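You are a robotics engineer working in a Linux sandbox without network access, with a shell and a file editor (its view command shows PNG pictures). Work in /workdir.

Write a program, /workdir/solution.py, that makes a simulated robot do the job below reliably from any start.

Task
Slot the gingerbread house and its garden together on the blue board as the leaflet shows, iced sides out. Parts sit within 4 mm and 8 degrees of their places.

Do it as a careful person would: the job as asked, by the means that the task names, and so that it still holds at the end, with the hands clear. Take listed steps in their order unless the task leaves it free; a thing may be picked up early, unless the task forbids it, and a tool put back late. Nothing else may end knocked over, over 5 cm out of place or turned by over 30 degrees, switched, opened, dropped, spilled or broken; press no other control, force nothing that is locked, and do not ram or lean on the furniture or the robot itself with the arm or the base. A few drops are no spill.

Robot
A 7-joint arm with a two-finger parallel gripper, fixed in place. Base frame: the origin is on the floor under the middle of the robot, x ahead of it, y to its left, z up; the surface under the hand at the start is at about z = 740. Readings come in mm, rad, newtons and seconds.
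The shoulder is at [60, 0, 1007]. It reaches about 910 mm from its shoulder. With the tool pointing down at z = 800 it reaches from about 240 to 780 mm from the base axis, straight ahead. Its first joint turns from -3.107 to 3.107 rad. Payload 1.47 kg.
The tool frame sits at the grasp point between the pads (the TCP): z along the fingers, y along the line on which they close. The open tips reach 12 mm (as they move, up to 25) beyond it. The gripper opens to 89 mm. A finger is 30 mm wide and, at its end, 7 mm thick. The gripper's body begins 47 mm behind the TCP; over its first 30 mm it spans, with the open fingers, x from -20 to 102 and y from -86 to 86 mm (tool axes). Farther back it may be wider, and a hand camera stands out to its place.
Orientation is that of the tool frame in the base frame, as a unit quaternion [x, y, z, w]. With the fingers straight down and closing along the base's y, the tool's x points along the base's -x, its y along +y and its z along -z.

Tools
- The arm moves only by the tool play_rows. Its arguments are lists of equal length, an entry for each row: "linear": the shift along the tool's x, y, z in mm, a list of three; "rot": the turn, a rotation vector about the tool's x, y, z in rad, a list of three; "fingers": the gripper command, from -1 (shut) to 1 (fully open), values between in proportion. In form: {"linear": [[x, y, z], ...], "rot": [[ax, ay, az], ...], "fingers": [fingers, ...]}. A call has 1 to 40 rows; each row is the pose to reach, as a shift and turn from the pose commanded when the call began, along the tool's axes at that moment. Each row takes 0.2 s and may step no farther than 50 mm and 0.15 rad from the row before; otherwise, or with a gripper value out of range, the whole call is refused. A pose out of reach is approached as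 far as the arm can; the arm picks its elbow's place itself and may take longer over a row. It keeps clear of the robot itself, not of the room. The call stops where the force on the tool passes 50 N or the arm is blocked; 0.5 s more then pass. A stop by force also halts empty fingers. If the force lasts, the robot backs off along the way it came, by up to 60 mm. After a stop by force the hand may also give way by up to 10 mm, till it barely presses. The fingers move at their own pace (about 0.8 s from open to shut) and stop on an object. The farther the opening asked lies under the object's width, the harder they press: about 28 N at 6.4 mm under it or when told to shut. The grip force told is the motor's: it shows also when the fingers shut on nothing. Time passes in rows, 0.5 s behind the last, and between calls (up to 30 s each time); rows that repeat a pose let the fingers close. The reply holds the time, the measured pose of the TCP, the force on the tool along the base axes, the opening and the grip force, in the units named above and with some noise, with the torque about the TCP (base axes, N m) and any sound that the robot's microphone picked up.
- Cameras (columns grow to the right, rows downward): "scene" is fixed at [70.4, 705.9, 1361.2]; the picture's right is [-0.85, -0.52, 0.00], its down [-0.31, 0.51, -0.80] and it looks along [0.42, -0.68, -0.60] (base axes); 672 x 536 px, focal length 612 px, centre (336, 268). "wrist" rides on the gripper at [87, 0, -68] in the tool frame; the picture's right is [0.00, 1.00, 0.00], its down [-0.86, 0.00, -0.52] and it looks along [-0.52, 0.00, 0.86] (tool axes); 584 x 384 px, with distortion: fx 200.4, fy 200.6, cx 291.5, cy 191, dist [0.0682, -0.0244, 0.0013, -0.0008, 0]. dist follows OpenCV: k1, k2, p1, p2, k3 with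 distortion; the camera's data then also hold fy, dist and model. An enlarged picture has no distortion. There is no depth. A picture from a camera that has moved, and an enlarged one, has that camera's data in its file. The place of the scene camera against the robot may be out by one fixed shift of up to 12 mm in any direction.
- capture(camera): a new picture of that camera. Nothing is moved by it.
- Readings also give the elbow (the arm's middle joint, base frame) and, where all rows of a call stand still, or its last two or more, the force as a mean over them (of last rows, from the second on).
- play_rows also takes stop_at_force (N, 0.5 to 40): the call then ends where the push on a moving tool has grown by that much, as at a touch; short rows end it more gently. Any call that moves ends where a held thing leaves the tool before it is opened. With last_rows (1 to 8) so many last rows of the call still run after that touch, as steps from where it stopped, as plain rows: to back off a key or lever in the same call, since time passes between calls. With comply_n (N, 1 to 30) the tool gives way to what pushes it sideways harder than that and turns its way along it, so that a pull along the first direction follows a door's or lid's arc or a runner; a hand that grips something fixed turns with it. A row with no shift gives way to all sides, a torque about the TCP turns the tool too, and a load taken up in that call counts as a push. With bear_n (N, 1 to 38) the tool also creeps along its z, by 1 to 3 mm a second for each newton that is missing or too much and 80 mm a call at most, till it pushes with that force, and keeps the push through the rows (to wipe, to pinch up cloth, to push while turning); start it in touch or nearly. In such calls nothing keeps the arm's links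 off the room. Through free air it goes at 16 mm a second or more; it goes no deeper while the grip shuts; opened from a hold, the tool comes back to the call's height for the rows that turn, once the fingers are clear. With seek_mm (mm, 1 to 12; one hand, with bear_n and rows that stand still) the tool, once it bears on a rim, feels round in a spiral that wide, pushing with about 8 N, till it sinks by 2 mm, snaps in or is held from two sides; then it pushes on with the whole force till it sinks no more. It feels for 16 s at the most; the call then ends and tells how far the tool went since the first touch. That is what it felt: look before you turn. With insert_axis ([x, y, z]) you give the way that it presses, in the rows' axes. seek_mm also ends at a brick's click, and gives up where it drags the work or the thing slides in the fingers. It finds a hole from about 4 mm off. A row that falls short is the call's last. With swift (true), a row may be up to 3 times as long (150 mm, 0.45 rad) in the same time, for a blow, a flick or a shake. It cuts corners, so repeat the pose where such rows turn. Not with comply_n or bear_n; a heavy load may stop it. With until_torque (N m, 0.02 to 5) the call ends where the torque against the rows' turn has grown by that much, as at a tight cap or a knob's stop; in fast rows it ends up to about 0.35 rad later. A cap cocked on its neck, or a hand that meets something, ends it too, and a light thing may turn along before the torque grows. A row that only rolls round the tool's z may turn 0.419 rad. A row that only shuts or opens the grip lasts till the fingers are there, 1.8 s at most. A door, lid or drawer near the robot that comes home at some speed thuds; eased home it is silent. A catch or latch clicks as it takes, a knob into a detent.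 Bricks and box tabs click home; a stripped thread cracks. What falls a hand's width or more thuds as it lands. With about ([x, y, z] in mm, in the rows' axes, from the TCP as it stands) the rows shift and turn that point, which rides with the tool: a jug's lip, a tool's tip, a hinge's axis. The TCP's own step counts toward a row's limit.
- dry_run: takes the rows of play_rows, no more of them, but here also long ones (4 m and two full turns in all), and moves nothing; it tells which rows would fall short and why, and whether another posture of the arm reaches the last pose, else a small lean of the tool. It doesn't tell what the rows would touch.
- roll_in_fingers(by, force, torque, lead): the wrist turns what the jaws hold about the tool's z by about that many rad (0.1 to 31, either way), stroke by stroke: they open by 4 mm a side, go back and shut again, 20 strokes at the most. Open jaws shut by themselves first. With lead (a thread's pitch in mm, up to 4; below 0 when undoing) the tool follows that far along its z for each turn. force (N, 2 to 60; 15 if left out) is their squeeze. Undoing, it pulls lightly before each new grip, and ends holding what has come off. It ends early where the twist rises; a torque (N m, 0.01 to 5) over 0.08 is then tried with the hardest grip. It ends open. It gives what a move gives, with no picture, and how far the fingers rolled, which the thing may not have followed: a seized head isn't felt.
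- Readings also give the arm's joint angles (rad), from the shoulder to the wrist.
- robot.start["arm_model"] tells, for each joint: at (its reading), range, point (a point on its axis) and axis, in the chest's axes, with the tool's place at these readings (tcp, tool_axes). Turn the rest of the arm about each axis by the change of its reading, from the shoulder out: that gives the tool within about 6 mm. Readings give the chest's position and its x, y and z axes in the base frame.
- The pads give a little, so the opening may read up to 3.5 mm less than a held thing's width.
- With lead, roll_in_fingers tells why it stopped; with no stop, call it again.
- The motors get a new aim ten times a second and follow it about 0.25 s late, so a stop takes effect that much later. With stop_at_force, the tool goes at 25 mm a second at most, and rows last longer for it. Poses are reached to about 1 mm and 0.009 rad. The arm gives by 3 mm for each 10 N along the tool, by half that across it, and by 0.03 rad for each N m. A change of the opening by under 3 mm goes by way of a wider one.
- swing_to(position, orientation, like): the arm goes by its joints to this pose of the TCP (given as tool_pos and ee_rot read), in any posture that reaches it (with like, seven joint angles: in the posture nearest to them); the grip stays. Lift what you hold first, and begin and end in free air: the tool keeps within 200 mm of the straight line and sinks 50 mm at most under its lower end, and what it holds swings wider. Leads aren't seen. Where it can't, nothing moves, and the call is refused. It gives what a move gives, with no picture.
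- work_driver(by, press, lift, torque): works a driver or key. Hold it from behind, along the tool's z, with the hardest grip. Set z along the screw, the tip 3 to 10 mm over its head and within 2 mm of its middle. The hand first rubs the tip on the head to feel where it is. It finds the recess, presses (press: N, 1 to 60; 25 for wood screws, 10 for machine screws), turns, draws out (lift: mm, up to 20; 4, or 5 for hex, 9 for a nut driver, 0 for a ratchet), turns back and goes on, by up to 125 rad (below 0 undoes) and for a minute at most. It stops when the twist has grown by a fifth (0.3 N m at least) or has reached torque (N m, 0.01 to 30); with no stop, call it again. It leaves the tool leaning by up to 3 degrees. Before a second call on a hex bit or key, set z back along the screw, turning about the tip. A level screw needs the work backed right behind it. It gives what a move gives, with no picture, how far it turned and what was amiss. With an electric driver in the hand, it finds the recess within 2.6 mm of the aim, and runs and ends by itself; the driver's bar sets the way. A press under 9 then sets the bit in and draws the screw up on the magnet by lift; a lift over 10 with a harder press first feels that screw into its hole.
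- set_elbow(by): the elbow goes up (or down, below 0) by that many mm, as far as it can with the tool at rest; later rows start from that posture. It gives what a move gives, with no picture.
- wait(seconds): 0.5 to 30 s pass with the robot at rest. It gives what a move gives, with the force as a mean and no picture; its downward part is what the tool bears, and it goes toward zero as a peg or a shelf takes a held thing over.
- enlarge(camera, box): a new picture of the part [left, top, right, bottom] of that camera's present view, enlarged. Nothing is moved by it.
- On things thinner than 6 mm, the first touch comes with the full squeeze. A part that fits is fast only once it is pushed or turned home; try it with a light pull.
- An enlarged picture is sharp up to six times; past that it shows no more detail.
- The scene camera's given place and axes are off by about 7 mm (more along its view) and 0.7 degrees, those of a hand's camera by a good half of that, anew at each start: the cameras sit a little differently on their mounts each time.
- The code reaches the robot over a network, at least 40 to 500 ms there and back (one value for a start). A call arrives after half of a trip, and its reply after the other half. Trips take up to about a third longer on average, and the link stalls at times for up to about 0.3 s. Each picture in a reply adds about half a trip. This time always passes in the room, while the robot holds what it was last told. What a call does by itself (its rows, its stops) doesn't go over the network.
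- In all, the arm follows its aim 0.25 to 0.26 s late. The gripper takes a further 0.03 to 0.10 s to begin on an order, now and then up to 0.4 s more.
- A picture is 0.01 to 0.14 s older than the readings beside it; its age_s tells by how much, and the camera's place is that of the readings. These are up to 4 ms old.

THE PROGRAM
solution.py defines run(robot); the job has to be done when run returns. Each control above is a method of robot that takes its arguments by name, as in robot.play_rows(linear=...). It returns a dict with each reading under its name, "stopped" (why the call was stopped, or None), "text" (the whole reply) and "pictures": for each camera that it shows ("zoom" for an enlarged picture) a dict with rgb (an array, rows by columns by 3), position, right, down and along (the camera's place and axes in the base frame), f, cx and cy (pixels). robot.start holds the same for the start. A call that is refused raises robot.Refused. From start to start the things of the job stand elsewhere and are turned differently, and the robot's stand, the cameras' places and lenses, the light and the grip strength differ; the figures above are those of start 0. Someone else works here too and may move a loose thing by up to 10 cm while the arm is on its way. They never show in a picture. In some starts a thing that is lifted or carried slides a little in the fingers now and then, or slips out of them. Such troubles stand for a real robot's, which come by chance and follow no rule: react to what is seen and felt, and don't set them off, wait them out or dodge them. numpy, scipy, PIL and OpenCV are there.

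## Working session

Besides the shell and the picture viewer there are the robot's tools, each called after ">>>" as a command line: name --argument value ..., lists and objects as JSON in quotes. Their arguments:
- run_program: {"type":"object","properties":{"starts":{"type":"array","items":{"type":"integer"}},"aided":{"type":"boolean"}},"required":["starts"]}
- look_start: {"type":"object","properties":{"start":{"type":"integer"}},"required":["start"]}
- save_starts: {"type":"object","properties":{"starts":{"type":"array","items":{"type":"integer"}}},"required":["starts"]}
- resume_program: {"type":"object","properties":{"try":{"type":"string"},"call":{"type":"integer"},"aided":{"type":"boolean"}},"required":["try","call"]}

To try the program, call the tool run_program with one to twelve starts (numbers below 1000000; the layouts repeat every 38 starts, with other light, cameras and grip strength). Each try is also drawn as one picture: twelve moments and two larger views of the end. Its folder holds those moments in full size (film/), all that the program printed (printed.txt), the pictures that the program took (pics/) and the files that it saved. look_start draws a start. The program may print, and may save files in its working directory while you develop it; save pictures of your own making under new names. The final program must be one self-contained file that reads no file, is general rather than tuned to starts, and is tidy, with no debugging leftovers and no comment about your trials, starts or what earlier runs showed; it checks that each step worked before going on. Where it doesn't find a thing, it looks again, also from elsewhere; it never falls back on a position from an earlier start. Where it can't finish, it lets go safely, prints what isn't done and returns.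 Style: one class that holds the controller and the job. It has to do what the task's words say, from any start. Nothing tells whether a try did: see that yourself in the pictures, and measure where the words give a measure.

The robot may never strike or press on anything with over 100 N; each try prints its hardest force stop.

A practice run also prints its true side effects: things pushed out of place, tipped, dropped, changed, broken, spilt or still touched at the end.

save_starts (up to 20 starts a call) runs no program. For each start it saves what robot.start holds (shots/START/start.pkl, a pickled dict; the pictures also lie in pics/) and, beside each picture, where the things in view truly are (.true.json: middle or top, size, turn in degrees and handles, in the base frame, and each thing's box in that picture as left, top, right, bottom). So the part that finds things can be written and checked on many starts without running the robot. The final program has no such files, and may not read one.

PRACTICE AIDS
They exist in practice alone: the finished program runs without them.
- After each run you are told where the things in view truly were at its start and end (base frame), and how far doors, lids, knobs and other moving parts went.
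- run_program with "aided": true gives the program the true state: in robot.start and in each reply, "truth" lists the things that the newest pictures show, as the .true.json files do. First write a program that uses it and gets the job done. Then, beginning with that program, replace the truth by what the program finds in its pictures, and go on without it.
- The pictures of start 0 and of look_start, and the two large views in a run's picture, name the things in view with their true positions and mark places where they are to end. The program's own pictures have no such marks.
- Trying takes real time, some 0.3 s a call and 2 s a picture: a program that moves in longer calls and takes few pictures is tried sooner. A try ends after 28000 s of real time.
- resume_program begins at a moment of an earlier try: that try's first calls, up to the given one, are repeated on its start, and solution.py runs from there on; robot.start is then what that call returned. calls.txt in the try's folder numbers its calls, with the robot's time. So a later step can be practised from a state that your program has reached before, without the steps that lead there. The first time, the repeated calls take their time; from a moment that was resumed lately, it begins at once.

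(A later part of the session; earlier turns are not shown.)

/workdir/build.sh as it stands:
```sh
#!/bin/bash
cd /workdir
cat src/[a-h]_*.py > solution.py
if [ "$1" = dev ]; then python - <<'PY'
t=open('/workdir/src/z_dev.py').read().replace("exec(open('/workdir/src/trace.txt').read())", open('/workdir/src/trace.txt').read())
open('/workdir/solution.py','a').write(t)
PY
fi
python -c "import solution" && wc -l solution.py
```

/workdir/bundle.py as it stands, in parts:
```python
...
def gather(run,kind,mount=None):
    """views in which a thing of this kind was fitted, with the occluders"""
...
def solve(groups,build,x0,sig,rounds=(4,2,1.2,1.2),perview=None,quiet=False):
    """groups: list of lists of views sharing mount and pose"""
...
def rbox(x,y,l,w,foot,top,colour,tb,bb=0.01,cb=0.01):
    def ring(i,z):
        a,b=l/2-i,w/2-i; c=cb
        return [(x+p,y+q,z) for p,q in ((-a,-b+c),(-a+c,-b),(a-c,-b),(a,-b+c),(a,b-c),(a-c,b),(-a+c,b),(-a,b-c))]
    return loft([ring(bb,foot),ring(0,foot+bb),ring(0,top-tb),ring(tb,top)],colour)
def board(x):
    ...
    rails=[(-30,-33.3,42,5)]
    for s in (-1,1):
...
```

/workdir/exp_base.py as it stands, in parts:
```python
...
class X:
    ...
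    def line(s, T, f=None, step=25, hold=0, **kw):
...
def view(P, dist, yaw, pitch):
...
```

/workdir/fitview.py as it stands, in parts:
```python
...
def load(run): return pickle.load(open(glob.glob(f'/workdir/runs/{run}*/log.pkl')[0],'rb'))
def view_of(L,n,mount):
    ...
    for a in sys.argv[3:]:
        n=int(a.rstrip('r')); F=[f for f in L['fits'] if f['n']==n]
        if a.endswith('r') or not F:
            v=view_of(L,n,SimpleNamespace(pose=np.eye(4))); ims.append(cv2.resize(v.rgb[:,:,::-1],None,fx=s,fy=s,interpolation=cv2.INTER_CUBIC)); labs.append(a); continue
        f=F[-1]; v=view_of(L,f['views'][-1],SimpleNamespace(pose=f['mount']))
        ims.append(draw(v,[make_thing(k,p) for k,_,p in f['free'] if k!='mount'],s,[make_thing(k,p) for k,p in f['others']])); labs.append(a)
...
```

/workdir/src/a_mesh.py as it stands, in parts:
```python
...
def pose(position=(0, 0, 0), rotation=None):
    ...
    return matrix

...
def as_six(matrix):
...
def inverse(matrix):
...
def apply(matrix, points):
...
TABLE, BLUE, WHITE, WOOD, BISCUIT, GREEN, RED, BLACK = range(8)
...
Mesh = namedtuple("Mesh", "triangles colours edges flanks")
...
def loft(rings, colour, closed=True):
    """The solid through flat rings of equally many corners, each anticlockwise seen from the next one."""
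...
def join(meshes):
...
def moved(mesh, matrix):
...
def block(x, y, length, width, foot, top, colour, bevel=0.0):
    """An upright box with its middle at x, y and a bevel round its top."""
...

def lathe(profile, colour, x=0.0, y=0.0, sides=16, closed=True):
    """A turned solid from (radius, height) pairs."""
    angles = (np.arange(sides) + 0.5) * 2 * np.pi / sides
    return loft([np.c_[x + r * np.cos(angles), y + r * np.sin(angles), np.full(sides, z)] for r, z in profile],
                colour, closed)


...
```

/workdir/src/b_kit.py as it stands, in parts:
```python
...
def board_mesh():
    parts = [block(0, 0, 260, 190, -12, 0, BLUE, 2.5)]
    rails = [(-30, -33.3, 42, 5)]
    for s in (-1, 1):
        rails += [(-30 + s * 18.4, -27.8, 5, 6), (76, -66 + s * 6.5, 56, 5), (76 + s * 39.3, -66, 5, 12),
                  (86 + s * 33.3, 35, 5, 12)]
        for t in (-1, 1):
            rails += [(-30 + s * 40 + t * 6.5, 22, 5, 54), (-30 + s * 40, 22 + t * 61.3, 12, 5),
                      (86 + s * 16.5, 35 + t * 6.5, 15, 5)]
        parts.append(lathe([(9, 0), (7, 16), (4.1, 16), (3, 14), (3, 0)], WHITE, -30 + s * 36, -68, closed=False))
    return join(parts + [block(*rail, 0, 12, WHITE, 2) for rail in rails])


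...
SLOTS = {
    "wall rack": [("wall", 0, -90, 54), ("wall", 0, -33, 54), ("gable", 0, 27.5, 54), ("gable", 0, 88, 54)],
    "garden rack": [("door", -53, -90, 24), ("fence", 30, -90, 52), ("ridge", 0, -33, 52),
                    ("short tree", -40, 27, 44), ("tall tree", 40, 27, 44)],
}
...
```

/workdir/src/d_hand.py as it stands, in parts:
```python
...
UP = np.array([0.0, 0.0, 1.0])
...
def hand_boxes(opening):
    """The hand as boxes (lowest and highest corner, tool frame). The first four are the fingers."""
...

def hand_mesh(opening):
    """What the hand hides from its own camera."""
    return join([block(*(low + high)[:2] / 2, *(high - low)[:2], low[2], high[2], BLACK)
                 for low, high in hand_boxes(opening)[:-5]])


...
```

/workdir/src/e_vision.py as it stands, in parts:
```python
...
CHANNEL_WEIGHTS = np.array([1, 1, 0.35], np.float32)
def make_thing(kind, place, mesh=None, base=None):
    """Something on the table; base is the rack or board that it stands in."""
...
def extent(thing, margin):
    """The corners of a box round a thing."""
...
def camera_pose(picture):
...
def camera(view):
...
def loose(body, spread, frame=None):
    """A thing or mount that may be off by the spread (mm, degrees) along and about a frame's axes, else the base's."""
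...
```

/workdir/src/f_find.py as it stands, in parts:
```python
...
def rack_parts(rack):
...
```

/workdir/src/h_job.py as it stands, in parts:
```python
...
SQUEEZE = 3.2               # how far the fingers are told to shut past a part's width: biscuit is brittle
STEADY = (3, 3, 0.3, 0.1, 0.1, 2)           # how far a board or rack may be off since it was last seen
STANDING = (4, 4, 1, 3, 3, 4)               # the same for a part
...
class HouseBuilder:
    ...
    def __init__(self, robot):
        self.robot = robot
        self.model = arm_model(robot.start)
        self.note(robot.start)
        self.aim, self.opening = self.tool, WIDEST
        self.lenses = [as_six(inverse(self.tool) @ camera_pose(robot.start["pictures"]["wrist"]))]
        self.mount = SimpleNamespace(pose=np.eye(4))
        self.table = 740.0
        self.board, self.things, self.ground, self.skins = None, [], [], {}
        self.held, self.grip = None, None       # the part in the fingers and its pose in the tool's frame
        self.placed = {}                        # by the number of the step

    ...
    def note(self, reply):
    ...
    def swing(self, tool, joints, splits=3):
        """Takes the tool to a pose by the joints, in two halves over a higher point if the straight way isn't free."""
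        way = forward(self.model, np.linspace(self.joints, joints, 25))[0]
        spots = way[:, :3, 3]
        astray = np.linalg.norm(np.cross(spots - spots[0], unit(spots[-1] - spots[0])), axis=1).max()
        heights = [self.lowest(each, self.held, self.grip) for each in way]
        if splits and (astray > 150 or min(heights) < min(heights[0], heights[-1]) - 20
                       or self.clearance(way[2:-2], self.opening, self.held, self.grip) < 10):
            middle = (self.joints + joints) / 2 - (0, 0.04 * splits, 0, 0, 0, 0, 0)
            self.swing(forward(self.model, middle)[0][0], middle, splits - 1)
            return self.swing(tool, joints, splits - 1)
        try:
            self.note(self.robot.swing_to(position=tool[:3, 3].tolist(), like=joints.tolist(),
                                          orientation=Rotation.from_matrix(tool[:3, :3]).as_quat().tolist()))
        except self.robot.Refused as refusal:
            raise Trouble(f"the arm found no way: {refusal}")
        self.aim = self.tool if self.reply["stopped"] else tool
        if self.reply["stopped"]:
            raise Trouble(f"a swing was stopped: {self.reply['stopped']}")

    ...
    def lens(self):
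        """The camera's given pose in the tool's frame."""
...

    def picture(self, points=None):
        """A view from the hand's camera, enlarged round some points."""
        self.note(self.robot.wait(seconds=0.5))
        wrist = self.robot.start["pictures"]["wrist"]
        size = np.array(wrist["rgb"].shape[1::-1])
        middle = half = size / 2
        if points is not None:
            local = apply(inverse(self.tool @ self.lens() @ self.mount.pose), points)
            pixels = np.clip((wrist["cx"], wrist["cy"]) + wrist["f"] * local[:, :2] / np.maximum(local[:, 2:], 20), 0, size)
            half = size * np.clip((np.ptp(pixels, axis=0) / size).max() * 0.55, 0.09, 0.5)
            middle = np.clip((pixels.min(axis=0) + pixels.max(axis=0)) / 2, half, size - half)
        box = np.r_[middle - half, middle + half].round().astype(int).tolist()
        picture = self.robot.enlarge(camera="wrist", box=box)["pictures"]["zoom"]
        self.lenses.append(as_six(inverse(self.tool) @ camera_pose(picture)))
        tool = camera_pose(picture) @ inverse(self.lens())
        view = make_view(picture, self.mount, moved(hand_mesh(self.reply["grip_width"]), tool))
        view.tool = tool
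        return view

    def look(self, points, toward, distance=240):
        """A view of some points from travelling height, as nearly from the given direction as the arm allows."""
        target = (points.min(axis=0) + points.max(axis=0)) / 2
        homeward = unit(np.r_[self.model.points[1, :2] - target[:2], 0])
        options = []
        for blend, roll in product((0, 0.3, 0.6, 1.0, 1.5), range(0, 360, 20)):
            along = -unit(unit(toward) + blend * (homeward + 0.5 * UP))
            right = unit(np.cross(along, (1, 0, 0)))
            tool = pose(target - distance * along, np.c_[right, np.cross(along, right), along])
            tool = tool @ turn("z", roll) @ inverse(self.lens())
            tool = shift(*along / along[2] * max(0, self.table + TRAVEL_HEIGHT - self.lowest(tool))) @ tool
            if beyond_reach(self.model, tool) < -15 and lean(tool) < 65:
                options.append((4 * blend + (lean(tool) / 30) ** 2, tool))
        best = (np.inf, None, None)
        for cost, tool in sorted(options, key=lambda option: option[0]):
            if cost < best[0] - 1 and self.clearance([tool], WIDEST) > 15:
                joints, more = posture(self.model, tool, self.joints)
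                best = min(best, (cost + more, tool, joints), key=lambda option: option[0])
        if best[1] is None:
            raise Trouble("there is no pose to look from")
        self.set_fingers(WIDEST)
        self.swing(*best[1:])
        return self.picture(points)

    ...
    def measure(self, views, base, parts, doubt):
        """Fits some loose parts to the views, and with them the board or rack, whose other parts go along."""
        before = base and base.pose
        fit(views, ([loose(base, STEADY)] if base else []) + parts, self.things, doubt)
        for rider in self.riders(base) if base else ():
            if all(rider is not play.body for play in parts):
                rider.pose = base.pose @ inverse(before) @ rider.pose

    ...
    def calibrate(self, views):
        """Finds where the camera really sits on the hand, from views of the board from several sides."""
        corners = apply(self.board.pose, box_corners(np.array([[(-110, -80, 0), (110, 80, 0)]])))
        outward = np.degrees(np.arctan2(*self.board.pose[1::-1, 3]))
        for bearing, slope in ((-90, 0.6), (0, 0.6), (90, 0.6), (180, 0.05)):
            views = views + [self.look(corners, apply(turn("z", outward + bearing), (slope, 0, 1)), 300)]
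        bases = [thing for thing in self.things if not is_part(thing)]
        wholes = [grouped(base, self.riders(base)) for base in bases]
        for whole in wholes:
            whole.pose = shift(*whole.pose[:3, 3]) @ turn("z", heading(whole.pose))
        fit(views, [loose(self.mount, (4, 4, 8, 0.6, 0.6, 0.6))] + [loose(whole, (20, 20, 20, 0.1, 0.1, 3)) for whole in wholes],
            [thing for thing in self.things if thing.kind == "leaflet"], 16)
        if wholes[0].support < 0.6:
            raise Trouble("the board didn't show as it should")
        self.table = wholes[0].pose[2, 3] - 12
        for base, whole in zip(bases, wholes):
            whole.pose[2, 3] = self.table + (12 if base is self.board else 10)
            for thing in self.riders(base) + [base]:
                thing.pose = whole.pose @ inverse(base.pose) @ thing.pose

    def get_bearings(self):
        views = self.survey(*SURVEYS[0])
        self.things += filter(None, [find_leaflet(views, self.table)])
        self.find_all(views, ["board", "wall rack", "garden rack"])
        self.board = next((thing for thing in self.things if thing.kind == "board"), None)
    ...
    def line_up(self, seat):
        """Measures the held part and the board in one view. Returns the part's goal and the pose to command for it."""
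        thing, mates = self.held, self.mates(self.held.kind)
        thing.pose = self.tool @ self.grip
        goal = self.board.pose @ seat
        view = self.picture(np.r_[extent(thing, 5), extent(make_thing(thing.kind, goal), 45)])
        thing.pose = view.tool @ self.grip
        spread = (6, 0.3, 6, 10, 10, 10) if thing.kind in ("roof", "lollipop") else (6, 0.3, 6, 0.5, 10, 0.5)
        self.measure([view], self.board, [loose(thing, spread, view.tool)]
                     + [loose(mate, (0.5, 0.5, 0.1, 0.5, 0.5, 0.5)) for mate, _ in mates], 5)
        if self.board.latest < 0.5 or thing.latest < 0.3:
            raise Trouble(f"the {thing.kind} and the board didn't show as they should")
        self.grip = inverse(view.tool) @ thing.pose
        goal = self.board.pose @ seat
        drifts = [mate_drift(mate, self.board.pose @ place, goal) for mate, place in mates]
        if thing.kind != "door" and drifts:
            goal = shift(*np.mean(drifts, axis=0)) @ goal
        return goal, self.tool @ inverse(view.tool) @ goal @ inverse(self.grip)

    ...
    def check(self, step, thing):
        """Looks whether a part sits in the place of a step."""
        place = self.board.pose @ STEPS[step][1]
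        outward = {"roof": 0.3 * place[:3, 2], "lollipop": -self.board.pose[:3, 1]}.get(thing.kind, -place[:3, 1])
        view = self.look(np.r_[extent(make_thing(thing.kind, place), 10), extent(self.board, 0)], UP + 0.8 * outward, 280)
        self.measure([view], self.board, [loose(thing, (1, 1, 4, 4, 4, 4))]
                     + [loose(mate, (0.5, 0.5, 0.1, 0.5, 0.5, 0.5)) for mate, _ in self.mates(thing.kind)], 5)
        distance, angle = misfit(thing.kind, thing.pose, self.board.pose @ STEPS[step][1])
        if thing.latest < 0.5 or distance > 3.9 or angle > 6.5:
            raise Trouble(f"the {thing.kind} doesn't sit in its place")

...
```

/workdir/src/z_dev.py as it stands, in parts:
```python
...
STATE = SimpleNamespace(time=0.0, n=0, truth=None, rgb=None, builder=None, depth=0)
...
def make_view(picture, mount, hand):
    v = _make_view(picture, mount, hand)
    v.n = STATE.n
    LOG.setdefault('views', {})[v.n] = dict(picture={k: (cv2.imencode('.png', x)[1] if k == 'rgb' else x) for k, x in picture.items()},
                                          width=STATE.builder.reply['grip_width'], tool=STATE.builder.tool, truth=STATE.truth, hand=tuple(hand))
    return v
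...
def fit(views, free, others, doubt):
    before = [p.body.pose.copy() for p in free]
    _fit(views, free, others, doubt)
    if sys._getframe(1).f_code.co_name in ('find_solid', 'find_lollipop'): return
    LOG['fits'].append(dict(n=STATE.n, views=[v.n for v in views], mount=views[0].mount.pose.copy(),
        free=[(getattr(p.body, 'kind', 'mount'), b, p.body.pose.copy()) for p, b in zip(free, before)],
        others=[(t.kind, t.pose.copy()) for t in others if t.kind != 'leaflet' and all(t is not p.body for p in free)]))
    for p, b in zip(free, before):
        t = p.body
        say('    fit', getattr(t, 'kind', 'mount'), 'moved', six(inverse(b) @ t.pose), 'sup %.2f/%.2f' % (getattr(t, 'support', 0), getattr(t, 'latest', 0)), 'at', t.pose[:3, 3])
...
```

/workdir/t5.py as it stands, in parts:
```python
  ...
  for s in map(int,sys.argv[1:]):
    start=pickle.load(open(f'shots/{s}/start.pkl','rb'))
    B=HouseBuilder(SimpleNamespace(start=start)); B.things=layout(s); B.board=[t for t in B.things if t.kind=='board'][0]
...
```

```bash
cd /workdir; cat > t8.py <<'EOF'
import bundle; from bundle import *
OPP=np.array([[1,-1,0],[0,-1,1],[1/3,1/3,1/3]],np.float32)
def mk(gamma,ns):
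    def seek(view,line,reach):
        if getattr(view,'g',None)!=gamma: view.light=((view.rgb.astype(np.float32)+10)/100)**gamma; view.g=gamma
        steps = np.arange(-reach - 3, reach + 4); profiles = 0
        for aside in (-1.5, 0, 1.5):
            grid = (line.pixels + aside * line.normals[:, ::-1] * (1, -1))[:, None] + steps[:, None] * line.normals[:, None]
            profiles += cv2.remap(view.light, grid.astype(np.float32), None, cv2.INTER_LINEAR, borderMode=cv2.BORDER_REPLICATE) / 3
        slopes = (gaussian_filter1d(profiles, 1.0, axis=1, order=1, mode="nearest")/gaussian_filter1d(profiles, ns, axis=1, mode="nearest")/gamma)@OPP.T * CHANNEL_WEIGHTS
        response = np.where(line.change.any(axis=1)[:, None], (slopes * line.change[:, None]).sum(axis=2), np.abs(slopes[..., 2]))
        left, middle, right = response[:, 2:-4], response[:, 3:-3], response[:, 4:-2]
        peaks = np.where((middle >= left) & (middle >= right), middle, 0)
        best = np.arange(len(peaks)), (peaks * np.exp(-0.6 * (steps[3:-3] / reach) ** 2)).argmax(axis=1)
        bend = np.minimum(left[best] - 2 * middle[best] + right[best], -1e-9)
        return steps[3:-3][best[1]] + np.clip(0.5 * (left[best] - right[best]) / bend, -1, 1), peaks[best]
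    return seek
def slab(l,w,t,r,colour,cr=None):
    cr=r if cr is None else cr
    def ring(i,z): return [(sx*(l/2-cr)+(cr-i+.01)*np.cos(a),sy*(w/2-cr)+(cr-i+.01)*np.sin(a),z) for k,(sx,sy) in enumerate(((1,1),(-1,1),(-1,-1),(1,-1))) for a in np.radians(90*k+np.array([0,45,90]))]
    an=np.radians([0,30,60,90])
    return loft([ring(r-r*np.sin(a),-t+r-r*np.cos(a)) for a in an]+[ring(r-r*np.sin(a),-r+r*np.cos(a)) for a in an[::-1]],colour)
def board2(x):
    m=board(dict(x,tb=2,bb=1,cb=1)); first=rbox(0,0,10,10,-9,0,BLUE,2,1,1); nt,ne=len(first.triangles),len(first.edges)
    return join([slab(x['L'],x['W'],x['T'],x['r'],BLUE),Mesh(m.triangles[nt:],m.colours[nt:],m.edges[ne:],m.flanks[ne:])])
if __name__=='__main__':
  V=gather('019','board')
  x0=dict(L=260,W=190,T=12,r=4,r0=9,r1=7,r2=4.1,sh=16,dl=0,rh=12,rb=2)
  for g,ns in ((None,0),(1,3),(1,6),(2.2,3),(2.2,6)):
    if g: bundle.seek_edges=mk(g,ns)
    print(g,ns); solve([V],board2,x0,{'*':1})
EOF
time python t8.py
```

```text
None 0
median |r| px 0.262 L=260.53(0.04) W=190.83(0.04) T=10.26(0.06) r=4.94(0.06) r0=9.21(0.02) r1=7.68(0.02) r2=2.83(0.06) sh=15.72(0.06) dl=0.82(0.02) rh=12.04(0.11) rb=1.85(0.11)
[583.61  97.72 752.96] yaw -90.17 tilt 0.1 mount [-4.09 -4.43  4.62] [-0.05  0.29  0.08]
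1 3
median |r| px 0.262 L=260.36(0.04) W=190.68(0.04) T=10.19(0.06) r=4.74(0.06) r0=9.21(0.02) r1=7.61(0.02) r2=3.02(0.06) sh=15.73(0.06) dl=0.75(0.01) rh=12.01(0.11) rb=1.82(0.11)
[583.61  97.73 752.95] yaw -90.17 tilt 0.1 mount [-4.09 -4.41  4.61] [-0.05  0.3   0.08]
1 6
median |r| px 0.244 L=259.95(0.04) W=190.27(0.04) T=9.94(0.06) r=4.36(0.06) r0=9.11(0.02) r1=7.50(0.02) r2=3.13(0.05) sh=15.76(0.06) dl=0.48(0.01) rh=11.90(0.10) rb=1.70(0.11)
[583.61  97.74 752.9 ] yaw -90.18 tilt 0.1 mount [-4.04 -4.4   4.67] [-0.05  0.29  0.08]
2.2 3
median |r| px 0.268 L=259.86(0.04) W=190.21(0.04) T=9.79(0.06) r=4.07(0.06) r0=9.17(0.02) r1=7.52(0.02) r2=3.28(0.05) sh=15.89(0.06) dl=0.46(0.01) rh=11.92(0.10) rb=1.61(0.11)
[583.61  97.75 752.79] yaw -90.18 tilt 0.1 mount [-4.03 -4.39  4.67] [-0.05  0.29  0.09]
2.2 6
median |r| px 0.247 L=259.07(0.04) W=189.42(0.04) T=9.18(0.06) r=3.38(0.06) r0=8.94(0.02) r1=7.24(0.02) r2=3.43(0.05) sh=15.92(0.06) dl=-0.13(0.01) rh=11.69(0.11) rb=1.32(0.12)
[583.59  97.75 752.75] yaw -90.19 tilt 0.1 mount [-3.99 -4.31  4.73] [-0.04  0.28  0.08]
real	0m23.356s
user	0m31.107s
sys	0m0.418s
```

```bash
cd /workdir; cat > t9.py <<'EOF'
from t8 import *
def rack(kind):
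    def build(x):
        rails=[block(a,b+s*x['off'],l+x['dl'],x['rw'],0,x['rh'],WOOD,x['rb']) for _,a,b,l in SLOTS[kind] for s in(-1,1)]
        return join([slab(x['L'],x['W'],x['T'],x['r'],WOOD),*rails,*(lathe([(x['r0'],0),(x['r1'],16)],WOOD,a,85) for a in ((-36,36) if kind[0]=='g' else ()))])
    return build
for kind in SLOTS:
    V=gather('019',kind); print(kind,len(V))
    for v in V:
        if v.n<=21: v.others+=rack_parts(make_thing(kind,v.own))
    solve([V],rack(kind),dict(L=150,W=220,T=10,r=3,off=7.2,dl=0,rw=5,rh=12,rb=2,r0=9,r1=7),{'*':1})
EOF
python t9.py
```

```text
wall rack 11
median |r| px 0.260 L=149.22(0.26) W=219.73(0.39) T=10.05(0.31) r=2.22(0.44) off=6.53(0.07) dl=-2.49(0.15) rw=3.89(0.20) rh=12.63(0.72) rb=1.37(0.72) r0=9.00(1.00) r1=7.00(1.00)
[564.56 340.59 749.94] yaw -93.39 tilt 0.1 mount [-5.24 -4.87  5.58] [-0.04  0.36 -0.  ]
garden rack 11
median |r| px 0.344 L=150.87(0.11) W=219.94(0.22) T=10.16(0.27) r=2.74(0.25) off=7.12(0.08) dl=0.45(0.09) rw=5.05(0.16) rh=13.07(0.30) rb=1.77(0.35) r0=7.81(0.25) r1=8.14(0.19)
[ 517.68 -176.02  752.33] yaw -83.14 tilt 0.0 mount [-3.87 -2.2   2.82] [0.2  0.27 0.05]
```

```bash
cd /workdir; awk '/do_step 5/{p=1} /do_step 6/{p=0} p' runs/019_start0/printed.txt | grep -vE "w 8[89]|inspect|plan_step|slot_in|let_go" | cut -c1-190; python fitview.py 019 1.5 151 166 190 128
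```

```text
[136   246s] do_step 5
[139   255s]       fit garden rack moved [ 0.19 -0.63  0.01] [-0.03 -0.    0.09] sup 0.90/0.90 at [ 518.42 -176.15  751.45]
[139   255s]       fit ridge moved [ 0.39 -0.23 -1.54] [0.14 0.12 0.41] sup 0.92/0.92 at [ 486.06 -180.17  749.94]
[139   255s]    plan (np.float64(0.6), 'lean', np.float64(0.0), np.float64(0.0))
[139   255s]  pick ridge
[141   263s]       follow {} True err [-0.04  0.04  0.36] F [-0.8, -0.9, 0.6] T [-0.02, 0.0, -0.05] w 20.8 0.1
[144   266s]       pic aim->read [ 0.46  0.24 -0.94] aim->cam [ 0.69  0.59 -0.82] [-0.09  0.06 -0.08] w 20.8 f 348
[144   266s]       fit ridge moved [0.05 0.27 0.04] [ 0.51 -0.2  -0.31] sup 0.79/0.61 at [ 486.33 -180.19  749.98]
[145   270s]       follow {'stop_at_force': 5} True err [-0.2  -0.04 -0.27] F [0.3, -1.3, -0.1] T [-0.01, 0.01, -0.02] w 20.8 0.0
[146   272s]       follow {} True err [-0.4  -0.04 -0.37] F [1.0, 1.0, -0.2] T [-0.02, 0.0, 0.01] w 6.9 25.3
[149   279s]   line_up 
[151   280s]        pic aim->read [-1.33  0.48  0.38] aim->cam [-0.94  0.79  0.54] [-0.08 -0.03  0.11] w 6.9 f 190
[151   280s]        fit board moved [-0.17 -1.06  0.48] [-0.02 -0.05  0.23] sup 0.92/0.92 at [583.29  97.46 753.39]
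[151   280s]        fit ridge moved [-2.3  -0.14  1.35] [-0.13  2.46  0.08] sup 0.81/0.81 at [603.18 127.59 868.9 ]
[151   280s]        fit gable moved [-0.02 -0.14 -0.01] [0.56 0.01 0.01] sup 0.86/0.86 at [566.26 128.93 751.41]
[151   280s]        fit gable moved [ 0.03  0.05 -0.02] [-0.2   0.02  0.03] sup 0.98/0.98 at [646.96 127.02 751.55]
[153   285s]       follow {'stop_at_force': 10} True err [1.82 0.26 4.98] F [0.2, 0.0, 6.5] T [-0.04, 0.35, -0.01] w 6.9 25.4
[154   287s]   line_up 
[156   288s]        pic aim->read [-0.15 -0.18  0.18] aim->cam [0.31 0.13 0.61] [ 0.02  0.02 -0.08] w 6.9 f 190
[156   288s]        fit board moved [0.07 0.08 0.31] [-0.02 -0.04  0.02] sup 0.91/0.91 at [583.37  97.38 753.71]
[156   288s]        fit ridge moved [-1.74 -0.04  0.61] [-0.08  2.81  0.08] sup 0.80/0.80 at [605.13 127.82 868.53]
[156   288s]        fit gable moved [ 0.13 -0.25 -0.01] [ 0.76  0.19 -0.14] sup 0.82/0.82 at [566.01 128.81 751.4 ]
[156   288s]        fit gable moved [ 0.48 -0.   -0.01] [-0.09  0.28 -0.09] sup 0.91/0.91 at [646.96 127.5  751.55]
[158   293s]       follow {'stop_at_force': 10} True err [ 0.87 -0.19  5.85] F [1.4, -0.6, 6.9] T [-0.02, 0.32, 0.03] w 6.9 25.0
[159   295s]   line_up 
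[161   296s]        pic aim->read [-0.01  0.15  0.95] aim->cam [0.31 0.6  1.05] [-0.01  0.19 -0.12] w 6.9 f 190
[161   296s]        fit board moved [-0.32 -0.12 -0.12] [-0.01 -0.01 -0.03] sup 0.91/0.91 at [583.25  97.7  753.59]
[161   296s]        fit ridge moved [-1.3  -0.01  0.59] [-0.09  1.98 -0.01] sup 0.79/0.79 at [604.59 128.64 868.97]
[161   296s]        fit gable moved [-0.11 -0.13 -0.01] [ 0.65 -0.09 -0.08] sup 0.83/0.83 at [565.88 128.92 751.4 ]
[161   296s]        fit gable moved [ 0.29  0.11 -0.01] [-0.25  0.08 -0.12] sup 0.93/0.93 at [646.85 127.79 751.53]
[163   301s]       follow {'stop_at_force': 10} True err [ 1.22 -0.48  5.54] F [0.0, -0.9, 8.4] T [-0.06, 0.33, 0.04] w 7.2 25.0
[164   303s]   line_up 
[166   304s]        pic aim->read [0.54 0.66 0.04] aim->cam [1.03 0.8  0.04] [-0.11 -0.09  0.22] w 6.5 f 190
[166   304s]        fit board moved [ 0.15 -0.08  0.11] [-0.   -0.02  0.  ] sup 0.91/0.91 at [583.17  97.55 753.7 ]
[166   304s]        fit ridge moved [-0.58  0.06  0.34] [-0.02  1.84  0.02] sup 0.74/0.74 at [605.44 130.28 867.91]
[166   304s]        fit gable moved [-0.06  0.08 -0.  ] [ 0.2  -0.02 -0.01] sup 0.94/0.94 at [565.97 128.98 751.39]
[166   304s]        fit gable moved [ 0.26 -0.08 -0.01] [-0.01  0.05 -0.14] sup 1.00/1.00 at [646.93 128.04 751.52]
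[168   309s]       follow {'stop_at_force': 10} True err [-0.14 -0.25  1.33] F [0.3, 0.4, 0.5] T [0.0, 0.02, -0.02] w 6.5 24.1
[169   310s]        follow {} True err [-0.64 -0.45  0.13] F [0.6, 0.4, 0.2] T [0.0, 0.01, 0.0] w 21.0 0.1
[170   312s]  check 5 ridge
[174   321s]       fit board moved [-0.49  0.61 -0.24] [ 0.02 -0.05 -0.03] sup 0.90/0.90 at [583.78  98.04 753.46]
[174   321s]       fit ridge moved [ 1.09  0.79 -2.43] [-1.45  0.86  1.09] sup 0.89/0.89 at [605.46 128.07 831.61]
[174   321s]       fit gable moved [-0.08  0.47 -0.01] [-0.35 -0.15  0.45] sup 0.95/0.95 at [566.44 129.06 751.39]
[174   321s]       fit gable moved [0.23 0.33 0.01] [-0.22  0.14 -0.45] sup 0.89/0.89 at [646.6  128.28 751.52]
[174   321s]    misfit [2.11 2.18]
```

View /workdir/v/a.jpg

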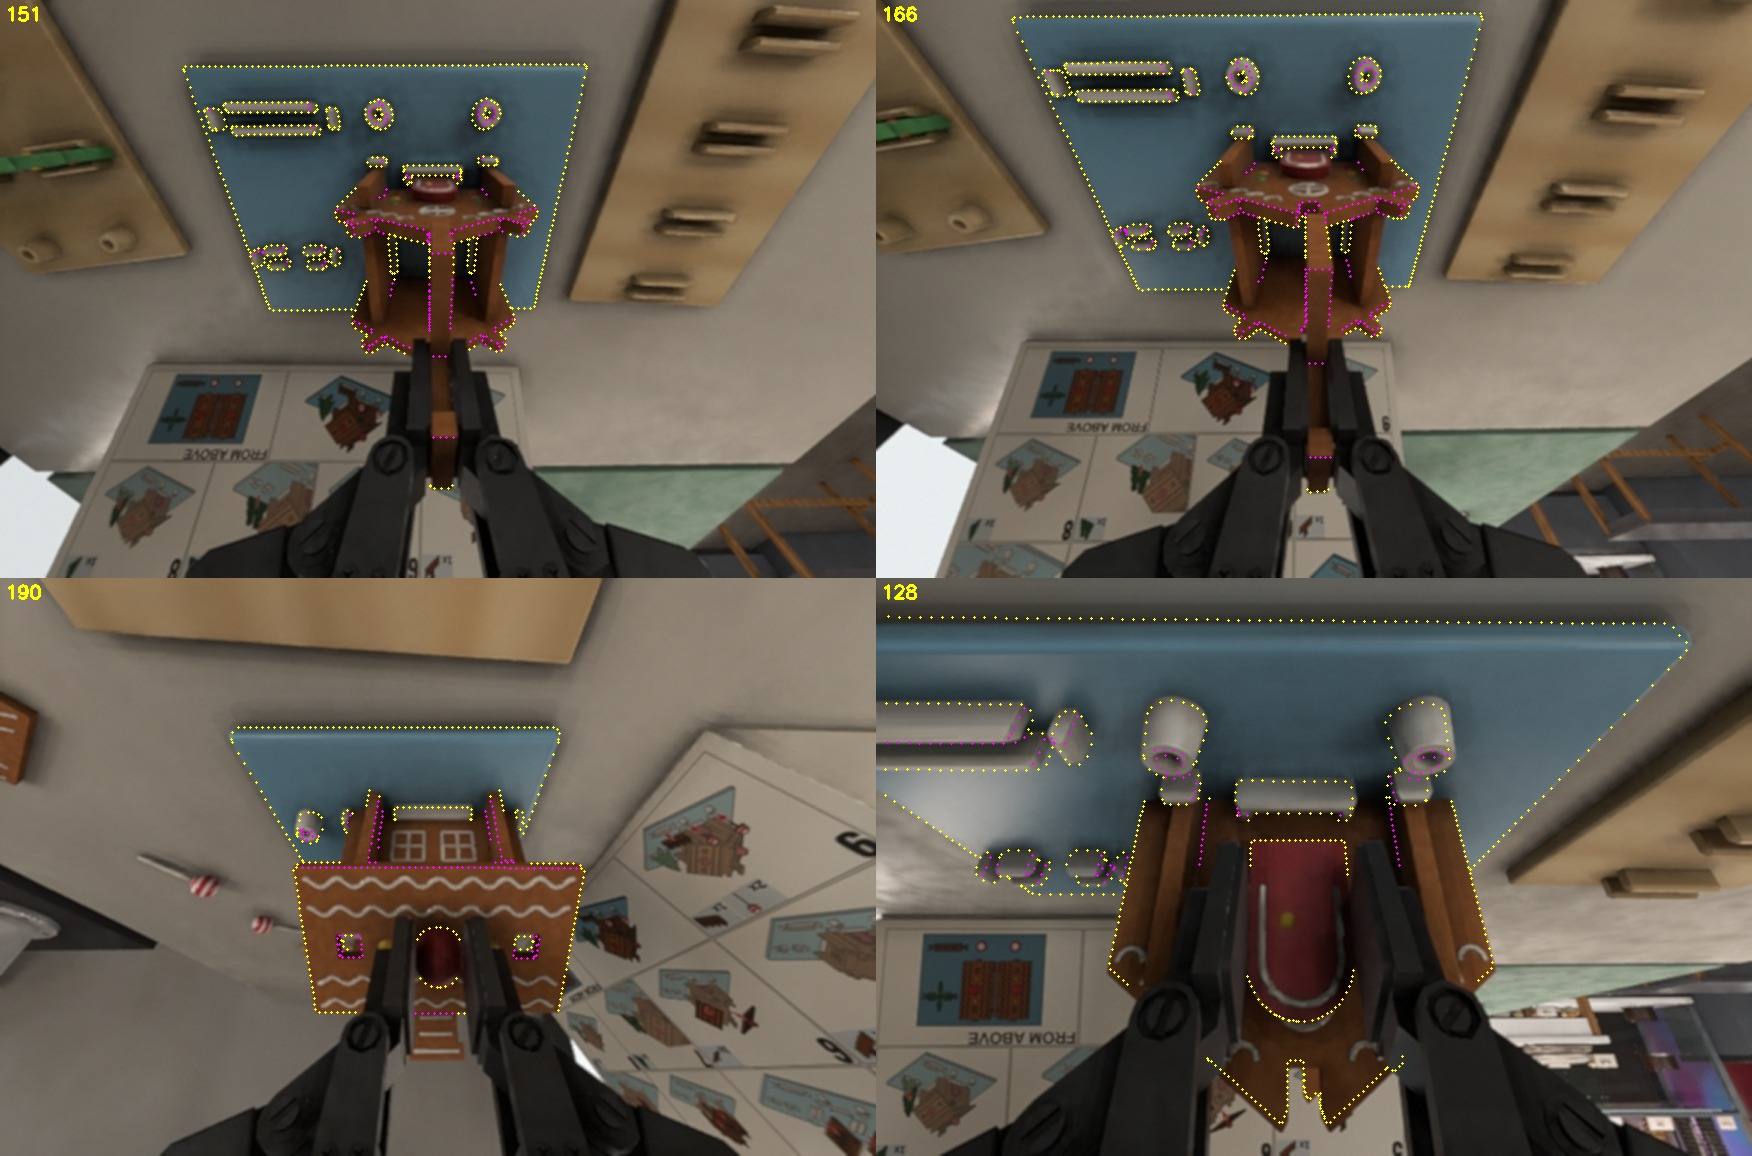

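```bash
cd /workdir; python - <<'EOF'
import pickle, numpy as np
for s in range(0,38,3):
    p=pickle.load(open(f'shots/{s}/start.pkl','rb'))['pictures']; c=p['scene']
    print(s,np.round(c['position']),np.round(c['along'],2),round(c['f']),c['rgb'].shape,p['wrist']['rgb'].shape,round(p['wrist']['f']))
p='src/a_mesh.py'; s=open(p).read()
s=s.replace('''def lathe(''','''def slab(length, width, thickness, radius, colour):
    """A box with rounded edges, the middle of its top at the origin."""
    def ring(inset, z):
        cut = 0.59 * (radius - inset) + 0.1
        half = [(length / 2 - inset, cut + inset - width / 2), (length / 2 - inset, width / 2 - inset - cut),
                (length / 2 - inset - cut, width / 2 - inset), (cut + inset - length / 2, width / 2 - inset)]
        return [(side * x, side * y, z) for side in (1, -1) for x, y in half]
    arc = [(radius * (1 - np.sin(t)), radius * (1 - np.cos(t))) for t in np.radians((0, 30, 60, 90))]
    return loft([ring(inset, rise - thickness) for inset, rise in arc] + [ring(inset, -drop) for inset, drop in arc[::-1]],
                colour)


def lathe(''')
open(p,'w').write(s)
p='src/b_kit.py'; s=open(p).read()
s=s.replace("parts = [block(0, 0, 260, 190, -12, 0, BLUE, 2.5)]","parts = [slab(260.5, 190.8, 10.3, 4.9, BLUE)]")
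s=s.replace("lathe([(9, 0), (7, 16), (4.1, 16), (3, 14), (3, 0)], WHITE","lathe([(9.2, 0), (7.7, 15.8), (3, 15.8), (3, 0)], WHITE")
s=s.replace("[block(*rail, 0, 12, WHITE, 2) for rail in rails]","[block(x, y, length + 0.8, width + 0.8, 0, 12, WHITE, 1.9) for x, y, length, width in rails]")
open(p,'w').write(s)

p='src/d_hand.py'; s=open(p).read()
s=s.replace('''def hand_mesh(opening):
    """What the hand hides from its own camera."""
    return join([block(*(low + high)[:2] / 2, *(high - low)[:2], low[2], high[2], BLACK)
                 for low, high in hand_boxes(opening)[:-5]])''','''def hand_mesh(opening, whole=False):
    """The whole hand, or as much of it as its own camera can see."""
    return join([block(*(low + high)[:2] / 2, *(high - low)[:2], low[2], high[2], BLACK)
                 for low, high in hand_boxes(opening)[:None if whole else -5]])''')
open(p,'w').write(s)

p='src/h_job.py'; s=open(p).read()
a=s.index("    def picture(self"); b=s.index("    def look(self")
s=s[:a]+'''    def enlarged(self, name, place, points):
        """A picture from a camera at some place, enlarged round some points."""
        full = self.robot.start["pictures"][name]
        size = np.array(full["rgb"].shape[1::-1])
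        middle = half = size / 2
        if points is not None:
            local = apply(inverse(place), points)
            pixels = np.clip((full["cx"], full["cy"]) + full["f"] * local[:, :2] / np.maximum(local[:, 2:], 20), 0, size)
            half = size * np.clip((np.ptp(pixels, axis=0) / size).max() * 0.55, 0.09, 0.5)
            middle = np.clip((pixels.min(axis=0) + pixels.max(axis=0)) / 2, half, size - half)
        box = np.r_[middle - half, middle + half].round().astype(int).tolist()
        return self.robot.enlarge(camera=name, box=box)["pictures"]["zoom"]

    def picture(self, points=None):
        """A view from the hand's camera."""
        self.note(self.robot.wait(seconds=0.5))
        picture = self.enlarged("wrist", self.tool @ self.lens() @ self.mount.pose, points)
        self.lenses.append(as_six(inverse(self.tool) @ camera_pose(picture)))
        tool = camera_pose(picture) @ inverse(self.lens())
        view = make_view(picture, self.mount, moved(hand_mesh(self.reply["grip_width"]), tool))
        view.tool = tool
        return view

    def side_view(self, points):
        """A view from the room's camera."""
        picture = self.enlarged("scene", camera_pose(self.robot.start["pictures"]["scene"]) @ self.tripod.pose, points)
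        return make_view(picture, self.tripod, moved(hand_mesh(self.reply["grip_width"], whole=True), self.tool))

'''+s[b:]
s=s.replace("self.mount = SimpleNamespace(pose=np.eye(4))","self.mount, self.tripod = SimpleNamespace(pose=np.eye(4)), SimpleNamespace(pose=np.eye(4))")
s=s.replace("STEADY = (3, 3, 0.3, 0.1, 0.1, 2) ","STEADY = (0.7, 0.7, 0.2, 0.05, 0.05, 0.3) ")
s=s.replace('''        fit(views, ([loose(base, STEADY)] if base else []) + parts, self.things, doubt)''','''        tripod = [loose(self.tripod, (0.5, 0.5, 0.5, 0.03, 0.03, 0.03))] * any(view.mount is self.tripod for view in views)
        fit(views, ([loose(base, STEADY)] if base else []) + parts + tripod, self.things, doubt)''')
s=s.replace('''                thing.pose = whole.pose @ inverse(base.pose) @ thing.pose
''','''                thing.pose = whole.pose @ inverse(base.pose) @ thing.pose
        view = self.side_view(np.concatenate([extent(whole, 20) for whole in wholes]))
        for chosen, doubt in ((wholes[:1], 32), (wholes, 8)):
            fit([view], [loose(self.tripod, (10, 10, 12, 0.7, 0.7, 0.7))] + [loose(whole, [0.01] * 6) for whole in chosen],
                wholes, doubt)
''')
s=s.replace('''        view = self.picture(np.r_[extent(thing, 5), extent(make_thing(thing.kind, goal), 45)])
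''','''        points = np.r_[extent(thing, 5), extent(make_thing(thing.kind, goal), 45)]
        view = self.picture(points)
''')
s=s.replace('''        spread = (6, 0.3, 6, 10, 10, 10) if thing.kind in ("roof", "lollipop") else (6, 0.3, 6, 0.5, 10, 0.5)
        self.measure([view], self.board''','''        spread = (1, 0.3, 1, 1, 1, 1) if thing.kind in ("roof", "lollipop") else (1, 0.3, 1, 0.3, 1, 0.3)
        self.measure([self.side_view(points), view], self.board''')
s=s.replace('''        view = self.look(np.r_[extent(make_thing(thing.kind, place), 10), extent(self.board, 0)], UP + 0.8 * outward, 280)
        self.measure([view], self.board, [loose(thing, (1, 1, 4, 4, 4, 4))]''','''        points = np.r_[extent(make_thing(thing.kind, place), 10), extent(self.board, 0)]
        view = self.look(points, UP + 0.8 * outward, 280)
        self.measure([self.side_view(points), view], self.board, [loose(thing, (3, 3, 3, 4, 4, 4))]''')
s=s.replace("distance > 3.9 or angle > 6.5","distance > 6 or angle > 8")
open(p,'w').write(s)

p='src/z_dev.py'; s=open(p).read()
s=s.replace("mount=views[0].mount.pose.copy(),","mount=views[-1].mount.pose.copy(), mounts=[v.mount.pose.copy() for v in views],")
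s=s.replace("hand=tuple(hand))","hand=tuple(hand), scene=mount is STATE.builder.tripod)")
open(p,'w').write(s)
p='fitview.py'; s=open(p).read()
s=s.replace("F=[f for f in L['fits'] if f['n']==n]","F=[f for f in L['fits'] if n in f['views']][:1+(n<25)]")
s=s.replace("v=view_of(L,f['views'][-1],SimpleNamespace(pose=f['mount']))","v=view_of(L,n,SimpleNamespace(pose=f['mounts'][f['views'].index(n)] if 'mounts' in f else f['mount']))")
open(p,'w').write(s)
EOF
./build.sh dev
```

```text
0 [  70.  706. 1361.] [ 0.42 -0.68 -0.6 ] 612 (536, 672, 3) (384, 584, 3) 200
3 [ 395.  543. 1583.] [ 0.24 -0.58 -0.78] 609 (536, 672, 3) (384, 584, 3) 200
6 [ 224.  740. 1384.] [ 0.25 -0.77 -0.59] 632 (536, 672, 3) (384, 584, 3) 200
9 [-167. 1153. 2041.] [ 0.36 -0.62 -0.7 ] 736 (536, 672, 3) (384, 584, 3) 200
12 [ 142.  776. 1861.] [ 0.28 -0.54 -0.79] 736 (536, 672, 3) (384, 584, 3) 200
15 [  24.  720. 1950.] [ 0.29 -0.47 -0.83] 736 (536, 672, 3) (384, 584, 3) 200
18 [ 278.  688. 1559.] [ 0.25 -0.58 -0.78] 532 (536, 672, 3) (384, 584, 3) 200
21 [-131.  632. 1396.] [ 0.69 -0.48 -0.54] 566 (536, 672, 3) (384, 584, 3) 200
24 [  62. -160. 2226.] [ 0.29  0.08 -0.95] 718 (536, 672, 3) (384, 584, 3) 200
27 [ 292.  706. 1593.] [ 0.25 -0.55 -0.8 ] 503 (536, 672, 3) (384, 584, 3) 200
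30 [ 272.   25. 1860.] [ 0.21  0.01 -0.98] 543 (536, 672, 3) (384, 584, 3) 200
33 [ -18.  537. 1414.] [ 0.58 -0.55 -0.6 ] 594 (536, 672, 3) (384, 584, 3) 200
36 [   0.  566. 1572.] [ 0.51 -0.44 -0.74] 632 (536, 672, 3) (384, 584, 3) 200
1482 solution.py
```

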